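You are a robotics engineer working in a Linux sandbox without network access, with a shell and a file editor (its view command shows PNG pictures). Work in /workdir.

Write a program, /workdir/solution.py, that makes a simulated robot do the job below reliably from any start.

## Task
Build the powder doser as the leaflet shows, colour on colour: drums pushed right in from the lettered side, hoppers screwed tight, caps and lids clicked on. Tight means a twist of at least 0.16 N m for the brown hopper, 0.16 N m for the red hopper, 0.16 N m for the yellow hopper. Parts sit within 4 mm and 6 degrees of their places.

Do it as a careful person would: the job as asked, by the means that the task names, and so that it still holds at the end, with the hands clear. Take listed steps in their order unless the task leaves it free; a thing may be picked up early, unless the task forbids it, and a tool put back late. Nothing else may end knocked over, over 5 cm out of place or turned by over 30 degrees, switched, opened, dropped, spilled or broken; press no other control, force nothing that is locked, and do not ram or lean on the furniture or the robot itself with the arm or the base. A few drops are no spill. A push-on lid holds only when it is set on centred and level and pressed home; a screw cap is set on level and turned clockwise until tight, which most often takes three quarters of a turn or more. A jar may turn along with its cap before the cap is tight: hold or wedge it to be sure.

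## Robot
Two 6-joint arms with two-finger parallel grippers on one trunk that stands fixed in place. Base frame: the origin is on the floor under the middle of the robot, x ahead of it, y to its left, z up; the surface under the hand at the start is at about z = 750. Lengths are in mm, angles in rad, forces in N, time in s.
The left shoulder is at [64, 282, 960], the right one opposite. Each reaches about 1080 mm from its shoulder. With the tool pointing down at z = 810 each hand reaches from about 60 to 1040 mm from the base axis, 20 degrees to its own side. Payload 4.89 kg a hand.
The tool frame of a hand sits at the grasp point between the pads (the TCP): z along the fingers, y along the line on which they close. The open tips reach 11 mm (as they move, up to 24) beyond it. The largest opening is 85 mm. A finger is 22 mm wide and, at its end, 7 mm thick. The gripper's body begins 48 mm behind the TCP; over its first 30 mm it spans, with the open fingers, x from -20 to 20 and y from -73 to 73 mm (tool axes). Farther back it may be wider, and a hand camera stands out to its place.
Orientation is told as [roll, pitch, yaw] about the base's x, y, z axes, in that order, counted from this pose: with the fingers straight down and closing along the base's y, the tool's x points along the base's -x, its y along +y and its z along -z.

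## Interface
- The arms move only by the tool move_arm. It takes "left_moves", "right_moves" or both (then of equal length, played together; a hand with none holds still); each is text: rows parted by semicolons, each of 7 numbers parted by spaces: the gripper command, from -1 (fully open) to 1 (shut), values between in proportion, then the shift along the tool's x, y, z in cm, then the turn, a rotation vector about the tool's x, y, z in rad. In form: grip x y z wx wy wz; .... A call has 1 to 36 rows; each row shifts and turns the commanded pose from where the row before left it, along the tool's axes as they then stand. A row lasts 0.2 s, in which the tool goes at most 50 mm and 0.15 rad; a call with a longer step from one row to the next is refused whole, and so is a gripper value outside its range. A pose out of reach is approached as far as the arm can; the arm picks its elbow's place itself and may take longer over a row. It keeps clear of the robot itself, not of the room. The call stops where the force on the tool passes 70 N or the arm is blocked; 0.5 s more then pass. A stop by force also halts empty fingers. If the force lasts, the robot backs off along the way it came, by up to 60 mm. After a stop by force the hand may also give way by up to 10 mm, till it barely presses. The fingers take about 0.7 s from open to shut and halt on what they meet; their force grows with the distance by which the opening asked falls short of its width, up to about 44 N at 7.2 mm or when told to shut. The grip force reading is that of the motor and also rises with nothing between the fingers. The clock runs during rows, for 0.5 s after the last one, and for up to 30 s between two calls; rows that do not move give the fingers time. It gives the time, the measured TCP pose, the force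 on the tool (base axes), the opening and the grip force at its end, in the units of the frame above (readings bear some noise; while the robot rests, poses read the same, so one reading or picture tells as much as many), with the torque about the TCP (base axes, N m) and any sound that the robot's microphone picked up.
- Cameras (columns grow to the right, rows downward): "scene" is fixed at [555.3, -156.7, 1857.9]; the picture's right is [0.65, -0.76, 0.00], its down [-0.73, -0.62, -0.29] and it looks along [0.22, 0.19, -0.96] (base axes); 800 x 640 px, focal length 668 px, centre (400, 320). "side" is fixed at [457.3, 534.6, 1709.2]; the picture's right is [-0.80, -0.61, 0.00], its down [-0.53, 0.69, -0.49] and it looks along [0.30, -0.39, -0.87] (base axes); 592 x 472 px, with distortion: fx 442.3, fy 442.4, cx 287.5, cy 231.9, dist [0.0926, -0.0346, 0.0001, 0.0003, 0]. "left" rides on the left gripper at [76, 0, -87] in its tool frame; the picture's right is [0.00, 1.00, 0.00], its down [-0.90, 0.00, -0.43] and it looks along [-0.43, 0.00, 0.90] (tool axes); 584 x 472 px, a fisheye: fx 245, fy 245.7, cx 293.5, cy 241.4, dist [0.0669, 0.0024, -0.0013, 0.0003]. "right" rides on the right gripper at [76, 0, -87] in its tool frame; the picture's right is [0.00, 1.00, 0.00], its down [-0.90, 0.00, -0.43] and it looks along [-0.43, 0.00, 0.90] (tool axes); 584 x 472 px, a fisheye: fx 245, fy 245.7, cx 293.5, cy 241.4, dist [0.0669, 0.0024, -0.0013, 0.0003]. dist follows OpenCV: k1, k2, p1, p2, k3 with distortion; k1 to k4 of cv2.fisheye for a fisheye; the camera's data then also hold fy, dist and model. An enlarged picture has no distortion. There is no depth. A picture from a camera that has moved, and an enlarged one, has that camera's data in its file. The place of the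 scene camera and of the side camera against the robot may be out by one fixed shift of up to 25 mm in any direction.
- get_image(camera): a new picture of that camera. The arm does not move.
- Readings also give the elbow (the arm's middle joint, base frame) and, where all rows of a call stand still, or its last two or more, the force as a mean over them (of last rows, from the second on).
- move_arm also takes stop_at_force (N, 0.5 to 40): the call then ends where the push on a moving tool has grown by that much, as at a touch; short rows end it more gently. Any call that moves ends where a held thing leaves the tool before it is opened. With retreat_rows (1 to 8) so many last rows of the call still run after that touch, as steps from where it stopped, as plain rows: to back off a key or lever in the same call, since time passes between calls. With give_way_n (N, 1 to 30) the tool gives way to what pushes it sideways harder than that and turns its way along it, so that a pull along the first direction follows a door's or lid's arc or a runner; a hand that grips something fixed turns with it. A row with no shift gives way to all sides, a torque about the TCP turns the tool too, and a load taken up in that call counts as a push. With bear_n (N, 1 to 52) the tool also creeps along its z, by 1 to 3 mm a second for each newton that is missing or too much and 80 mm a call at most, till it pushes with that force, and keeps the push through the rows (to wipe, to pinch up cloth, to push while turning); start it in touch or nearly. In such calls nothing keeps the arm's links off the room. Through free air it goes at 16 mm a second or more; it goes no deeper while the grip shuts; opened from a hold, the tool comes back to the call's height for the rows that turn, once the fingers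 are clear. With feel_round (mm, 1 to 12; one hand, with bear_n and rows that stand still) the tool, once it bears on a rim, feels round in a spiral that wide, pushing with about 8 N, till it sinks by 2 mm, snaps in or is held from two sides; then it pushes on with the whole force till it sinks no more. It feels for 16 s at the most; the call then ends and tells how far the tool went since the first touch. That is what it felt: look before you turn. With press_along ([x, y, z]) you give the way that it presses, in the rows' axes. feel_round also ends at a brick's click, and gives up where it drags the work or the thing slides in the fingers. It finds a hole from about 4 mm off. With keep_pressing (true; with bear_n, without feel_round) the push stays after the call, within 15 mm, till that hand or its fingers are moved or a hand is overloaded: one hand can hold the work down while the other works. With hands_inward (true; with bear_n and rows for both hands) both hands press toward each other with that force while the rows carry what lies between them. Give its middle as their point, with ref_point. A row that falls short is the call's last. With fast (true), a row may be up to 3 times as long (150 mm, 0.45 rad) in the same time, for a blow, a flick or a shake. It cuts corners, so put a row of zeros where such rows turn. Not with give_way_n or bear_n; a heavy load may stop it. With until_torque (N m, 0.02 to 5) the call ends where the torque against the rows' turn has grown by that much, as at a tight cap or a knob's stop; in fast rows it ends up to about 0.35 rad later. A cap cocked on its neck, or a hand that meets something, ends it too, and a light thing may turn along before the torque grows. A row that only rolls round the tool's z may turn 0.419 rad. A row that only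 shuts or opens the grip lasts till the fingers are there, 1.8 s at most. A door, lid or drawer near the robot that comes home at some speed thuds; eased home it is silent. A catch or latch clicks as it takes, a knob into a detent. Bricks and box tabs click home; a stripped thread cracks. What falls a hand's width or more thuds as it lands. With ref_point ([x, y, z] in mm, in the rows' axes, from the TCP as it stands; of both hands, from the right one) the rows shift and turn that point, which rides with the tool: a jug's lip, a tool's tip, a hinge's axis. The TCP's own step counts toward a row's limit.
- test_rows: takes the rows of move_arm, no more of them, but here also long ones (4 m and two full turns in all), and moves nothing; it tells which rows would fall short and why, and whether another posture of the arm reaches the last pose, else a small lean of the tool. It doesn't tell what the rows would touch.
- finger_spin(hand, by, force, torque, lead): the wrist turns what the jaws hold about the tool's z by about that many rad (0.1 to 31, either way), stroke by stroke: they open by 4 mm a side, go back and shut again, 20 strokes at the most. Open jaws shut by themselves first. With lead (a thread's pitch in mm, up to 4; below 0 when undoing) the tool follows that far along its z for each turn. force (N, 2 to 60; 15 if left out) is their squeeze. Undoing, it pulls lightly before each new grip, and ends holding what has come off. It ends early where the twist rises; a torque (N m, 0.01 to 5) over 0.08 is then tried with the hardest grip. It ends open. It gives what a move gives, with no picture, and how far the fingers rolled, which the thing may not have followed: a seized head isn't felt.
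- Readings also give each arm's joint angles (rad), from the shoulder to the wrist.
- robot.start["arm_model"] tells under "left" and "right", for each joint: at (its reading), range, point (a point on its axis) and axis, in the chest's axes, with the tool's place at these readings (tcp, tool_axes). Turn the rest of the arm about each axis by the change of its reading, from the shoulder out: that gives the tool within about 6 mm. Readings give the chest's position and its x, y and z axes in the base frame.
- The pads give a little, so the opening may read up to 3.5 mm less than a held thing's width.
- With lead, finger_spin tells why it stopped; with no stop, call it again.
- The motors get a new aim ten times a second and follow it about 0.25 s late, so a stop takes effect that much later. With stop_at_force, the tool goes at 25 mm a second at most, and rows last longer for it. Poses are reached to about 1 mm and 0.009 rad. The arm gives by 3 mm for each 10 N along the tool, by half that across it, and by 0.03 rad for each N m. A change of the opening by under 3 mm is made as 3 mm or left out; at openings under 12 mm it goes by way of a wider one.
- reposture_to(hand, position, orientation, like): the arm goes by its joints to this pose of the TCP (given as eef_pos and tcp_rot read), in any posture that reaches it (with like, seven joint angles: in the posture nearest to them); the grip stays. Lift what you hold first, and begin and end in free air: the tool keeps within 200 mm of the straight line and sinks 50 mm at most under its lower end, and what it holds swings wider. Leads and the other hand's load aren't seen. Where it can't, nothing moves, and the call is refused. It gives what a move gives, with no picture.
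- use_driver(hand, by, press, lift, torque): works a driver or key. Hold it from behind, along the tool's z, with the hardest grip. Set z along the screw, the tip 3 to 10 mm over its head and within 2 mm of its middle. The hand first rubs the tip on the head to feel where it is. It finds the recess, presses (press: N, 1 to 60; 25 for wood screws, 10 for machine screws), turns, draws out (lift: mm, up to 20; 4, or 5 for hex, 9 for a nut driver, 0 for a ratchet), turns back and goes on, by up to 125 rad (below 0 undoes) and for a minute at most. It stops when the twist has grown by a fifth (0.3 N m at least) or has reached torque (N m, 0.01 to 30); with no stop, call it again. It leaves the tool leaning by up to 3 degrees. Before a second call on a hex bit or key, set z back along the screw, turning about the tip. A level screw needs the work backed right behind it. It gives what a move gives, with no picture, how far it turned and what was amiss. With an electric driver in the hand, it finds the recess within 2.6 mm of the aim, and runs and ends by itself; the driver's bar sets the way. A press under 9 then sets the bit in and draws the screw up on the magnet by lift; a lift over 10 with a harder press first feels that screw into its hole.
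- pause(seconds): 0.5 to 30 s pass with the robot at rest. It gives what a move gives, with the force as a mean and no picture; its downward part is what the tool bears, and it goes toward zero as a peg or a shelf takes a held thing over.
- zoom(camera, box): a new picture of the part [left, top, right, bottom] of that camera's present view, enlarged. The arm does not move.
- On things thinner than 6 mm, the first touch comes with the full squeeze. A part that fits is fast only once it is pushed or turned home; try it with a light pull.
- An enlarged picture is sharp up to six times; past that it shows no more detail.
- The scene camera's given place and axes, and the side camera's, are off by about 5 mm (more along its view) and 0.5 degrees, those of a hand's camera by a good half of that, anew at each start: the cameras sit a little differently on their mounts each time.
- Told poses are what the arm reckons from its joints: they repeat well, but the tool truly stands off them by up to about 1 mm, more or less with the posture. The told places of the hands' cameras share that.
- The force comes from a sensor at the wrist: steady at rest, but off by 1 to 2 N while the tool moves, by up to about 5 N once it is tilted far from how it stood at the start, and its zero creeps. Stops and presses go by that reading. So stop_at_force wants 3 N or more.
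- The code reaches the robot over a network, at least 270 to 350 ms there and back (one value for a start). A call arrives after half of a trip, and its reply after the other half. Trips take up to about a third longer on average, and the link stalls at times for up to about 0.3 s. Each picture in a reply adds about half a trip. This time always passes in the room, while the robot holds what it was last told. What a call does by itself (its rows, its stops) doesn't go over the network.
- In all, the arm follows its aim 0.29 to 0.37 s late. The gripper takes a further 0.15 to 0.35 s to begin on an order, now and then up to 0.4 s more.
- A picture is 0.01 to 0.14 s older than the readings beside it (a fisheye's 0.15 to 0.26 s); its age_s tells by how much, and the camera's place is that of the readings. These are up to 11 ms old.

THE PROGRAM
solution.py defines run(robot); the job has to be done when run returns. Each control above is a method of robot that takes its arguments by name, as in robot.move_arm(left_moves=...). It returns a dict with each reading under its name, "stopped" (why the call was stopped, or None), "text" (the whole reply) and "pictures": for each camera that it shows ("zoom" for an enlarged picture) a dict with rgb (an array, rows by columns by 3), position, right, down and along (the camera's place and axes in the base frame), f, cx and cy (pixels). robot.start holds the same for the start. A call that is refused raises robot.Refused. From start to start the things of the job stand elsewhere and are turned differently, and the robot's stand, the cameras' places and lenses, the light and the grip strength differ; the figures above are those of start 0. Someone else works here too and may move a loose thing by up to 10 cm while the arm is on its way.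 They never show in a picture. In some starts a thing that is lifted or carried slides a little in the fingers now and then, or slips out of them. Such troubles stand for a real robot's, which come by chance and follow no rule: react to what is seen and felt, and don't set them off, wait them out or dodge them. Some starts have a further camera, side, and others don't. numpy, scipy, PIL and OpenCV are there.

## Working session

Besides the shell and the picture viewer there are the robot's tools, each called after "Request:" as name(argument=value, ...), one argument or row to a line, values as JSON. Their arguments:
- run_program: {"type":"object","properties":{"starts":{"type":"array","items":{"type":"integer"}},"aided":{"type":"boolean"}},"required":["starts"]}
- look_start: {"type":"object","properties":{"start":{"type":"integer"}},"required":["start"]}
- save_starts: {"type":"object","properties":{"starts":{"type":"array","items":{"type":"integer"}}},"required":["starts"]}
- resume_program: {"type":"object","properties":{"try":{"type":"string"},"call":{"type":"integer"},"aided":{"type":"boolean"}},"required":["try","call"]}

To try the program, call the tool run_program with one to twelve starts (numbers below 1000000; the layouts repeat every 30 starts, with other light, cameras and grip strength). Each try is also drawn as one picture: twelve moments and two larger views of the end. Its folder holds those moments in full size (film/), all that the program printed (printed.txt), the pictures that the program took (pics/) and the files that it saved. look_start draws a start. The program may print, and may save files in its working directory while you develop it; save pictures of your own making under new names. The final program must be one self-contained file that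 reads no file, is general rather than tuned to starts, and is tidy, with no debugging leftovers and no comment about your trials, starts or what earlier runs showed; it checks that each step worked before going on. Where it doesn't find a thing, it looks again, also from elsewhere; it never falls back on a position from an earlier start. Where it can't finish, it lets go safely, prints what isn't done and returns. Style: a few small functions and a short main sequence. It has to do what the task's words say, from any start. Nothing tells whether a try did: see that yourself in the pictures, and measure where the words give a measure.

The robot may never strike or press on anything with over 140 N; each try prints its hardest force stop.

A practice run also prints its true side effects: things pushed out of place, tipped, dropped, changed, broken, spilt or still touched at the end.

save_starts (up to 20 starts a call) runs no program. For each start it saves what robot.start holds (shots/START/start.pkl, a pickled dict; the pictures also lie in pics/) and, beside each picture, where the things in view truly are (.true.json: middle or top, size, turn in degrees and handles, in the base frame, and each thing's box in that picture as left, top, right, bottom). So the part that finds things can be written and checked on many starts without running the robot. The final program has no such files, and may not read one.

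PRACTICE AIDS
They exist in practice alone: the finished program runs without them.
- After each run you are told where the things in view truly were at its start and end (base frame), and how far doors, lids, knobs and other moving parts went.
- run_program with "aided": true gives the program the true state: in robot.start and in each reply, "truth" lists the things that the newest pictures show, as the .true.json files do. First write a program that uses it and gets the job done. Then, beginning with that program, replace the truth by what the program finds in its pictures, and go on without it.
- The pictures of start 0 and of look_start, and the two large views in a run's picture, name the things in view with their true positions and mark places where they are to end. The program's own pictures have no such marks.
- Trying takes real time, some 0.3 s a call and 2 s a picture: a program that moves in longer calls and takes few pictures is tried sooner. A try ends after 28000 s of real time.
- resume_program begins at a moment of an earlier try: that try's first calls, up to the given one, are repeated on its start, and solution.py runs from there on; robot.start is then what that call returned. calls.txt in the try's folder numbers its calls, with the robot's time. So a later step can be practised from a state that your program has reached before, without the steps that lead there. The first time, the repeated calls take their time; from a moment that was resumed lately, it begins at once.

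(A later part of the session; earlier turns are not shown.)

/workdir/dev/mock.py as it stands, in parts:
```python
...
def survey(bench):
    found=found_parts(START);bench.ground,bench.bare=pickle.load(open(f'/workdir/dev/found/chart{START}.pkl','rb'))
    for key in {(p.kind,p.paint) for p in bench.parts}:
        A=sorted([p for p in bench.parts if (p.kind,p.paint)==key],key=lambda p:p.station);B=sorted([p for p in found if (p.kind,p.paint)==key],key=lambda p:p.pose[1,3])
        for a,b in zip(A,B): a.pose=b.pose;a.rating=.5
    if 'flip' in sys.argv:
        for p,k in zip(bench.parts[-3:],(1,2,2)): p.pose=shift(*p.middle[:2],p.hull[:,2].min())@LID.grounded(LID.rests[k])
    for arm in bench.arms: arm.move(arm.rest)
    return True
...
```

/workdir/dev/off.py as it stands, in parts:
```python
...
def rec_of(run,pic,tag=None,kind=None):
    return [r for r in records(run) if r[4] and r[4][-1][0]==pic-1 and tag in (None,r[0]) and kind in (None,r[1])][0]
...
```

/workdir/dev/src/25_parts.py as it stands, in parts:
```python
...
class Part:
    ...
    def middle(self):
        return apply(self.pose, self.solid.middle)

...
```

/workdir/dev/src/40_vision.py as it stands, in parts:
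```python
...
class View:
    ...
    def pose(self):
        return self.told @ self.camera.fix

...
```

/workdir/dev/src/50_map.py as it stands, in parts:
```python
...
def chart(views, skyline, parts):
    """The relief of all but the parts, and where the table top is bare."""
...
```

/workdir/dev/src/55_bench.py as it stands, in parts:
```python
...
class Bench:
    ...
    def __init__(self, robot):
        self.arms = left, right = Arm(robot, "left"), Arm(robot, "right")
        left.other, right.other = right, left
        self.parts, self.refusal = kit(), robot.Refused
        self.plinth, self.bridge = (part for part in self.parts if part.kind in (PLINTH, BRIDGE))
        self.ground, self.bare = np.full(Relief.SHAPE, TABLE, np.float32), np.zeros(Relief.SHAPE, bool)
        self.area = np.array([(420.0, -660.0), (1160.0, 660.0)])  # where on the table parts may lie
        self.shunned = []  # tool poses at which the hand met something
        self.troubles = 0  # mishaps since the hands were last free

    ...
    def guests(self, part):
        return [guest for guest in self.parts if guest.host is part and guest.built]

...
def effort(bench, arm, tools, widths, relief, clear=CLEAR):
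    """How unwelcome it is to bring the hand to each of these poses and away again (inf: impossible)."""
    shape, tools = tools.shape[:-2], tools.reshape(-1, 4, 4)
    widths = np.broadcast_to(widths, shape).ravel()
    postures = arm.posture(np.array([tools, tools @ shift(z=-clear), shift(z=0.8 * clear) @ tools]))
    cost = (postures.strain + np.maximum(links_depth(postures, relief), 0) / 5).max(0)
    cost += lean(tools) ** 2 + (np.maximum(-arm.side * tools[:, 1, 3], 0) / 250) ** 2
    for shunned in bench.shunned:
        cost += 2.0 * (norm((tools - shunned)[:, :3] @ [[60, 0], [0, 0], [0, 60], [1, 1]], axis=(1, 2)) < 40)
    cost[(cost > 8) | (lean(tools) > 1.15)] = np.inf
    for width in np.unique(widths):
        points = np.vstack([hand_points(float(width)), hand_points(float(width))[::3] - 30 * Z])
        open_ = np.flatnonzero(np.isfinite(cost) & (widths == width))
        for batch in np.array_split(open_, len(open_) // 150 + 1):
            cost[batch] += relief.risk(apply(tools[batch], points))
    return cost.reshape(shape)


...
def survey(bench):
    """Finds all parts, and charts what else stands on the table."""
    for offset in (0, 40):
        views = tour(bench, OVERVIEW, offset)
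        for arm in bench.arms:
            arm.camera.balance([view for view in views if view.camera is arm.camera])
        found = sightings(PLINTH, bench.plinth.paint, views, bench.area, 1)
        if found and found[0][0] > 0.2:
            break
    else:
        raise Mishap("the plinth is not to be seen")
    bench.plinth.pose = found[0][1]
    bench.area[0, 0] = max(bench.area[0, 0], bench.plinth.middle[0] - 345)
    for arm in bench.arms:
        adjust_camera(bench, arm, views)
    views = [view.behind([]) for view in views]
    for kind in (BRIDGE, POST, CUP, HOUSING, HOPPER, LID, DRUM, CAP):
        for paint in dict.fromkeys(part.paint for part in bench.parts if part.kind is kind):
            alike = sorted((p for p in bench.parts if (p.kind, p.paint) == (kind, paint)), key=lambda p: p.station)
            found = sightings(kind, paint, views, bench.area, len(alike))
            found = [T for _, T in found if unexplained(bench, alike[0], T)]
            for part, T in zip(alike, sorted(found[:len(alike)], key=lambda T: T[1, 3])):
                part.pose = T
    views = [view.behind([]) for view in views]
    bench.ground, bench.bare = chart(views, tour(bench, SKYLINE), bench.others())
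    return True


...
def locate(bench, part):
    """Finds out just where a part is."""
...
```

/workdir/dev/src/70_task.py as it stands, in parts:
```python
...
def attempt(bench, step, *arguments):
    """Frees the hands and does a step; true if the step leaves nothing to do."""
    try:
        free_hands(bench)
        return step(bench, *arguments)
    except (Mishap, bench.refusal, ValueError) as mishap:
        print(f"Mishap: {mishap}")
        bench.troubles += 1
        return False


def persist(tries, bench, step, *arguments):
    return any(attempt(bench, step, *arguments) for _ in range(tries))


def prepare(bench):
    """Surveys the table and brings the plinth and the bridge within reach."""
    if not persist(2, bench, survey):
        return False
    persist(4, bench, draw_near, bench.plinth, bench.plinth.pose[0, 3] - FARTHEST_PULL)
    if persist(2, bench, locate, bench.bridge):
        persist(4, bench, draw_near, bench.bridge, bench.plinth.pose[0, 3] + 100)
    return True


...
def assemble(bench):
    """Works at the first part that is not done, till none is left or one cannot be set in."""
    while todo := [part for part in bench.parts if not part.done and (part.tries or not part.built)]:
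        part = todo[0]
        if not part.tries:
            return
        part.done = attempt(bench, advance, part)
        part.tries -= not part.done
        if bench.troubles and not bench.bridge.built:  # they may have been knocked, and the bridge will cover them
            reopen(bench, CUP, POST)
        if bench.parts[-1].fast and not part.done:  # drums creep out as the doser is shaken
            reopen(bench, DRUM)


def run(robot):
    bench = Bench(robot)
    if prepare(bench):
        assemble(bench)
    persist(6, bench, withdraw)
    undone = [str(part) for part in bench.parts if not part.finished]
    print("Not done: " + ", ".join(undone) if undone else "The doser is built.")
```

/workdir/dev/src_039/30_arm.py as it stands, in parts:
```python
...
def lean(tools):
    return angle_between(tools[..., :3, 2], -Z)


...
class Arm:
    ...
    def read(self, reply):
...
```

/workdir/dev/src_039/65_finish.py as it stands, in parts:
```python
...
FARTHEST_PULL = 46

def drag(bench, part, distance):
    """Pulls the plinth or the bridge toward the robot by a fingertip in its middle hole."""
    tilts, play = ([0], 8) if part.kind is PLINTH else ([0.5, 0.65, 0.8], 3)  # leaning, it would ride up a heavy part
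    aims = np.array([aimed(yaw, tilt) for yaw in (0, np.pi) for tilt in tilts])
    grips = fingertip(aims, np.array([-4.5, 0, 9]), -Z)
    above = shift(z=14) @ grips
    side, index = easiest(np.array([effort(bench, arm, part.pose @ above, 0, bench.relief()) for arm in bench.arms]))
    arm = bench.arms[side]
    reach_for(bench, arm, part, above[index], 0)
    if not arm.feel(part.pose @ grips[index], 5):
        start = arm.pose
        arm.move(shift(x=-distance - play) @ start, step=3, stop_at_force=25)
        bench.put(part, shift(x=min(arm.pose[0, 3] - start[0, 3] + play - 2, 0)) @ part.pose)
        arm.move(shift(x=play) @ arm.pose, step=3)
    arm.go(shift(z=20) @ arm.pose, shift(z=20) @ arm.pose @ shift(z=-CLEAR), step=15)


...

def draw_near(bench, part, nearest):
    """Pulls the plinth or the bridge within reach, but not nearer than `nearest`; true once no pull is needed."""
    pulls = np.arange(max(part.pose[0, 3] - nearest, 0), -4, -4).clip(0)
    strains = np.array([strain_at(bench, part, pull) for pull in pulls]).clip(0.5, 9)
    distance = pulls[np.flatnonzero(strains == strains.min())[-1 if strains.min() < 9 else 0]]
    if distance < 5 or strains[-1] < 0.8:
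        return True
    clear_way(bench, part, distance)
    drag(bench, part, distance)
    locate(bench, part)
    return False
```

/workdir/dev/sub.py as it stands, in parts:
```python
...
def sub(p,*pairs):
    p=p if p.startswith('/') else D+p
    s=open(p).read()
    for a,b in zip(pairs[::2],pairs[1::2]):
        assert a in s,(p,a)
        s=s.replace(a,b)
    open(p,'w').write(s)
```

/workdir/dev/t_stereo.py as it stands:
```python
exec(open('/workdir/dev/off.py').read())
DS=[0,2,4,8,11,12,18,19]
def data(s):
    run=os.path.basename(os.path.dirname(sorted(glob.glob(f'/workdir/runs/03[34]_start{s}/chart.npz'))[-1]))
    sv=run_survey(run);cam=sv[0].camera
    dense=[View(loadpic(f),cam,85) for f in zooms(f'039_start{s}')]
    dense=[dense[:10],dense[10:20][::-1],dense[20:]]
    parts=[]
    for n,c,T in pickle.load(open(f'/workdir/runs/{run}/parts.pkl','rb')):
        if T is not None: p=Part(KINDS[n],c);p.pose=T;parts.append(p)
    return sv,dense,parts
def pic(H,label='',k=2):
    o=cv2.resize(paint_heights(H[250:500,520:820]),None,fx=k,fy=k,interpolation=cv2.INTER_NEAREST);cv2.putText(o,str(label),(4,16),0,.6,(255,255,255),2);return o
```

```bash
cd /workdir; export OMP_NUM_THREADS=1; python - <<'E'
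exec(open('/workdir/dev/sub.py').read())
sub('55_bench.py','''    shape, tools = tools.shape[:-2], tools.reshape(-1, 4, 4)
    widths = np.broadcast_to(widths, shape).ravel()
''','''    efforts, steep = np.full(tools.shape[:-2], np.inf), lean(tools) < 1.15
    tools, widths = tools[steep], np.broadcast_to(widths, steep.shape)[steep]
''','''    cost[(cost > 8) | (lean(tools) > 1.15)] = np.inf
''','''    cost[cost > 8] = np.inf
''','''    return cost.reshape(shape)
''','''    efforts[steep] = cost
    return efforts
''')
sub('65_finish.py','''    """Pulls the plinth or the bridge within reach, but not nearer than `nearest`; true once no pull is needed."""
    pulls = np.arange(max(part.pose[0, 3] - nearest, 0), -4, -4).clip(0)
''','''    """Pulls the plinth or the bridge within reach; true once no pull is needed or allowed."""
    locate(bench, part)
    nearest = bench.plinth.pose[0, 3] + 100 if part.host else bench.origin[0] - FARTHEST_PULL
    pulls = np.arange(max(part.pose[0, 3] - nearest, 0), -4, -4).clip(0)
''','def draw_near(bench, part, nearest):','def draw_near(bench, part):','''    drag(bench, part, distance)
    locate(bench, part)
''','''    drag(bench, part, distance)
''')
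sub('55_bench.py','''    bench.plinth.pose = found[0][1]
    bench.area[0, 0] = max(bench.area[0, 0], bench.plinth.middle[0] - 345)
''','''    bench.plinth.pose = found[0][1]
    bench.origin = bench.plinth.middle
    bench.area[0, 0] = max(bench.area[0, 0], bench.origin[0] - 345)
''','''        self.shunned = []''','''        self.origin = None  # where the plinth was first seen
        self.shunned = []''')
sub('70_task.py','''def prepare(bench):
    """Surveys the table and brings the plinth and the bridge within reach."""
    if not persist(2, bench, survey):
        return False
    persist(4, bench, draw_near, bench.plinth, bench.plinth.pose[0, 3] - FARTHEST_PULL)
    if persist(2, bench, locate, bench.bridge):
        persist(4, bench, draw_near, bench.bridge, bench.plinth.pose[0, 3] + 100)
    return True
''','''def make_room(bench):
    for part in (bench.plinth, bench.bridge):
        persist(4, bench, draw_near, part)
''','''        if bench.troubles and not bench.bridge.built:''','''        if bench.plinth.doubted and not bench.guests(bench.plinth):
            make_room(bench)
        if bench.troubles and not bench.bridge.built:''','''    if prepare(bench):
''','''    if persist(2, bench, survey):
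        make_room(bench)
''','except (Mishap, bench.refusal, ValueError) as mishap:','except (Mishap, bench.refusal, ValueError, IndexError, cv2.error) as mishap:')
E
python - <<'E'
exec(open('/workdir/dev/t_stereo.py').read())
for s in DS:
    sv,d,parts=data(s)
    if s==2:
        r=rec_of('034_start2',156,'examine');[p for p in parts if p.kind is CUP and p.pose[0,3]<500][0].pose=r[3]
    g=chart(sv,d[1][::2]+d[2][1::2]+d[0][1::2],parts)
    pickle.dump(g,open(f'/workdir/dev/found/chart{s}.pkl','wb'))
    if not os.path.exists(f'/workdir/dev/found/found{s}.pkl'): pickle.dump([(p.kind.name,p.paint,1,[(.5,p.pose)]) for p in parts],open(f'/workdir/dev/found/found{s}.pkl','wb'))
E
sed -i 's/^    for arm in bench.arms: arm.move(arm.rest)/    bench.origin=bench.plinth.middle\n&/' dev/mock.py
python dev/mock.py 0 2 4 8 > /tmp/a.txt & python dev/mock.py 11 12 18 19 > /tmp/b.txt; wait; grep -v "^   {" /tmp/a.txt /tmp/b.txt -h | cut -c1-210
```

```text
START 0
   plinth False clear_way 0.1 [l w44 l0.00] set_down 0.0 DRAG plinth 46 drag 0.0
   bridge False DRAG bridge 61 drag 0.3
   upright False plan 0.1 [l w16 l0.26] join 0.1 !route(join 4 -144)
   brown hopper False plan 6.4 [l w79 l0.80] set_down 0.0 plan 1.3 [l w56 l0.79] join 0.6
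   yellow hopper False plan 3.7 [r w56 l0.03] set_down 0.0 plan 1.4 [r w56 l0.52] join 1.1
The doser is built.
  calls 579 rows 4827 pics 230 cpu 31
START 2
   plinth False DRAG plinth 26 drag 0.0
   bridge False DRAG bridge 23 drag 0.3
   drum False plan 5.5 [r w20 l0.09] set_down 0.0 plan 2.3 [r w26 l0.09] join 2.3
   drum False plan 3.3 [r w26 l0.10] join 2.3
   red hopper False plan 3.9 [r w56 l0.23] set_down 0.1 plan 1.5 [r w56 l0.52] join 1.1
   brown hopper False plan 6.0 [l w56 l0.51] set_down 0.0 plan 1.4 [r w56 l0.79] join 0.7
The doser is built.
  calls 586 rows 5011 pics 230 cpu 30
START 4
   plinth False clear_way 0.0 [l w53 l0.02] set_down 0.0 DRAG plinth 34 drag 0.0
   bridge False DRAG bridge 46 drag 0.3
   bridge False DRAG bridge 6 drag 0.3
Mishap: there is no safe way to get at it
   bridge False plan 26.7
Mishap: there is no safe way to get at it
   bridge False plan 26.7
Mishap: there is no safe way to get at it
   bridge False plan 26.7
Mishap: there is no safe way to get at it
   bridge False plan 26.7
Mishap: there is no safe way to get at it
   bridge False plan 26.7
Mishap: there is no safe way to get at it
   bridge False plan 26.7
Mishap: there is no safe way to get at it
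   bridge False plan 26.7
Mishap: there is no safe way to get at it
   bridge False plan 26.7
Not done: bridge, cap, cap, red housing, brown housing, yellow housing, drum, drum, drum, red hopper, brown hopper, yellow hopper, red lid, brown lid, yellow lid
  calls 275 rows 3023 pics 153 cpu 19
START 8
   drum False plan 2.8 [r w26 l0.13] join 2.5
   red hopper False plan 3.7 [r w56 l0.02] set_down 0.1 plan 1.3 [l w56 l0.79] join 0.6
The doser is built.
  calls 542 rows 4400 pics 216 cpu 27
START 11
   red hopper False plan 4.1 [r w56 l0.36] set_down 0.1 plan 1.3 [l w56 l0.79] join 0.6
   brown hopper False plan 5.8 [l w56 l0.24] set_down 0.0 plan 1.4 [l w56 l0.52] join 1.1
The doser is built.
  calls 553 rows 4535 pics 220 cpu 31
START 12
   bridge False plan 3.2 [l w56 l0.26] join 0.1
   red housing False plan 3.4 [r w44 l0.52] set_down 0.3 plan 0.2 [l w44 l0.00] join 0.0
   drum False plan 6.4 [l w53 l0.08] set_down 0.0 plan 1.0 [l w26 l0.09] join 0.8
   red hopper False plan 3.8 [r w56 l0.26] set_down 0.0 plan 1.3 [l w56 l0.79] join 0.6
   brown hopper False plan 6.8 [l w79 l0.52] set_down 0.0 plan 1.3 [l w56 l0.79] join 0.6
The doser is built.
  calls 574 rows 4644 pics 228 cpu 29
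START 18
   bridge False DRAG bridge 8 drag 0.7
   bridge False plan 1.5 [l w56 l0.26] join 0.1 !route(join 68 -157)
   cap False plan 19.3 [l w23 l0.26] join 0.4
   drum False plan 3.8 [r w26 l0.80] join 1.3
   drum False !route(reach_for 49 -131)
   red hopper False plan 4.1 [r w56 l0.31] set_down 0.3 plan 1.2 [l w56 l0.79] join 0.6
   brown hopper False plan 4.6 [l w56 l0.30] set_down 0.1 plan 1.3 [l w56 l0.79] join 0.6
The doser is built.
  calls 563 rows 4803 pics 223 cpu 29
START 19
   plinth False DRAG plinth 42 drag 0.0
   bridge False DRAG bridge 46 drag 0.3
   bridge False plan 3.3 [r w56 l0.26] join 0.1
   cap False plan 2.7 [l w23 l0.52] join 0.7
   red hopper False plan 3.8 [r w56 l0.26] set_down 0.0 plan 1.3 [l w56 l0.79] join 0.6
   brown hopper False plan 6.1 [l w79 l0.24] set_down 0.1 plan 1.3 [r w56 l0.79] join 0.7
   yellow hopper False plan 3.7 [r w56 l0.01] set_down 0.0 plan 1.4 [r w56 l0.52] join 1.1
The doser is built.
  calls 589 rows 5001 pics 230 cpu 30
```

```bash
cd /workdir; wc -l dev/src/*; ls runs | tail -20
```

```text
    90 dev/src/10_geom.py
   175 dev/src/20_solids.py
   235 dev/src/25_parts.py
   214 dev/src/30_arm.py
   377 dev/src/40_vision.py
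    57 dev/src/45_stereo.py
    77 dev/src/50_map.py
   333 dev/src/55_bench.py
   249 dev/src/60_handling.py
   127 dev/src/65_finish.py
    86 dev/src/70_task.py
    74 dev/src/90_dev.py
  2094 total
034_start15
034_start16
034_start17
034_start18
034_start2
034_start4
034_start6
034_start7
035_start4
036_start4
037_start4
038_start4
039_start0
039_start11
039_start12
039_start18
039_start19
039_start2
039_start4
039_start8
```

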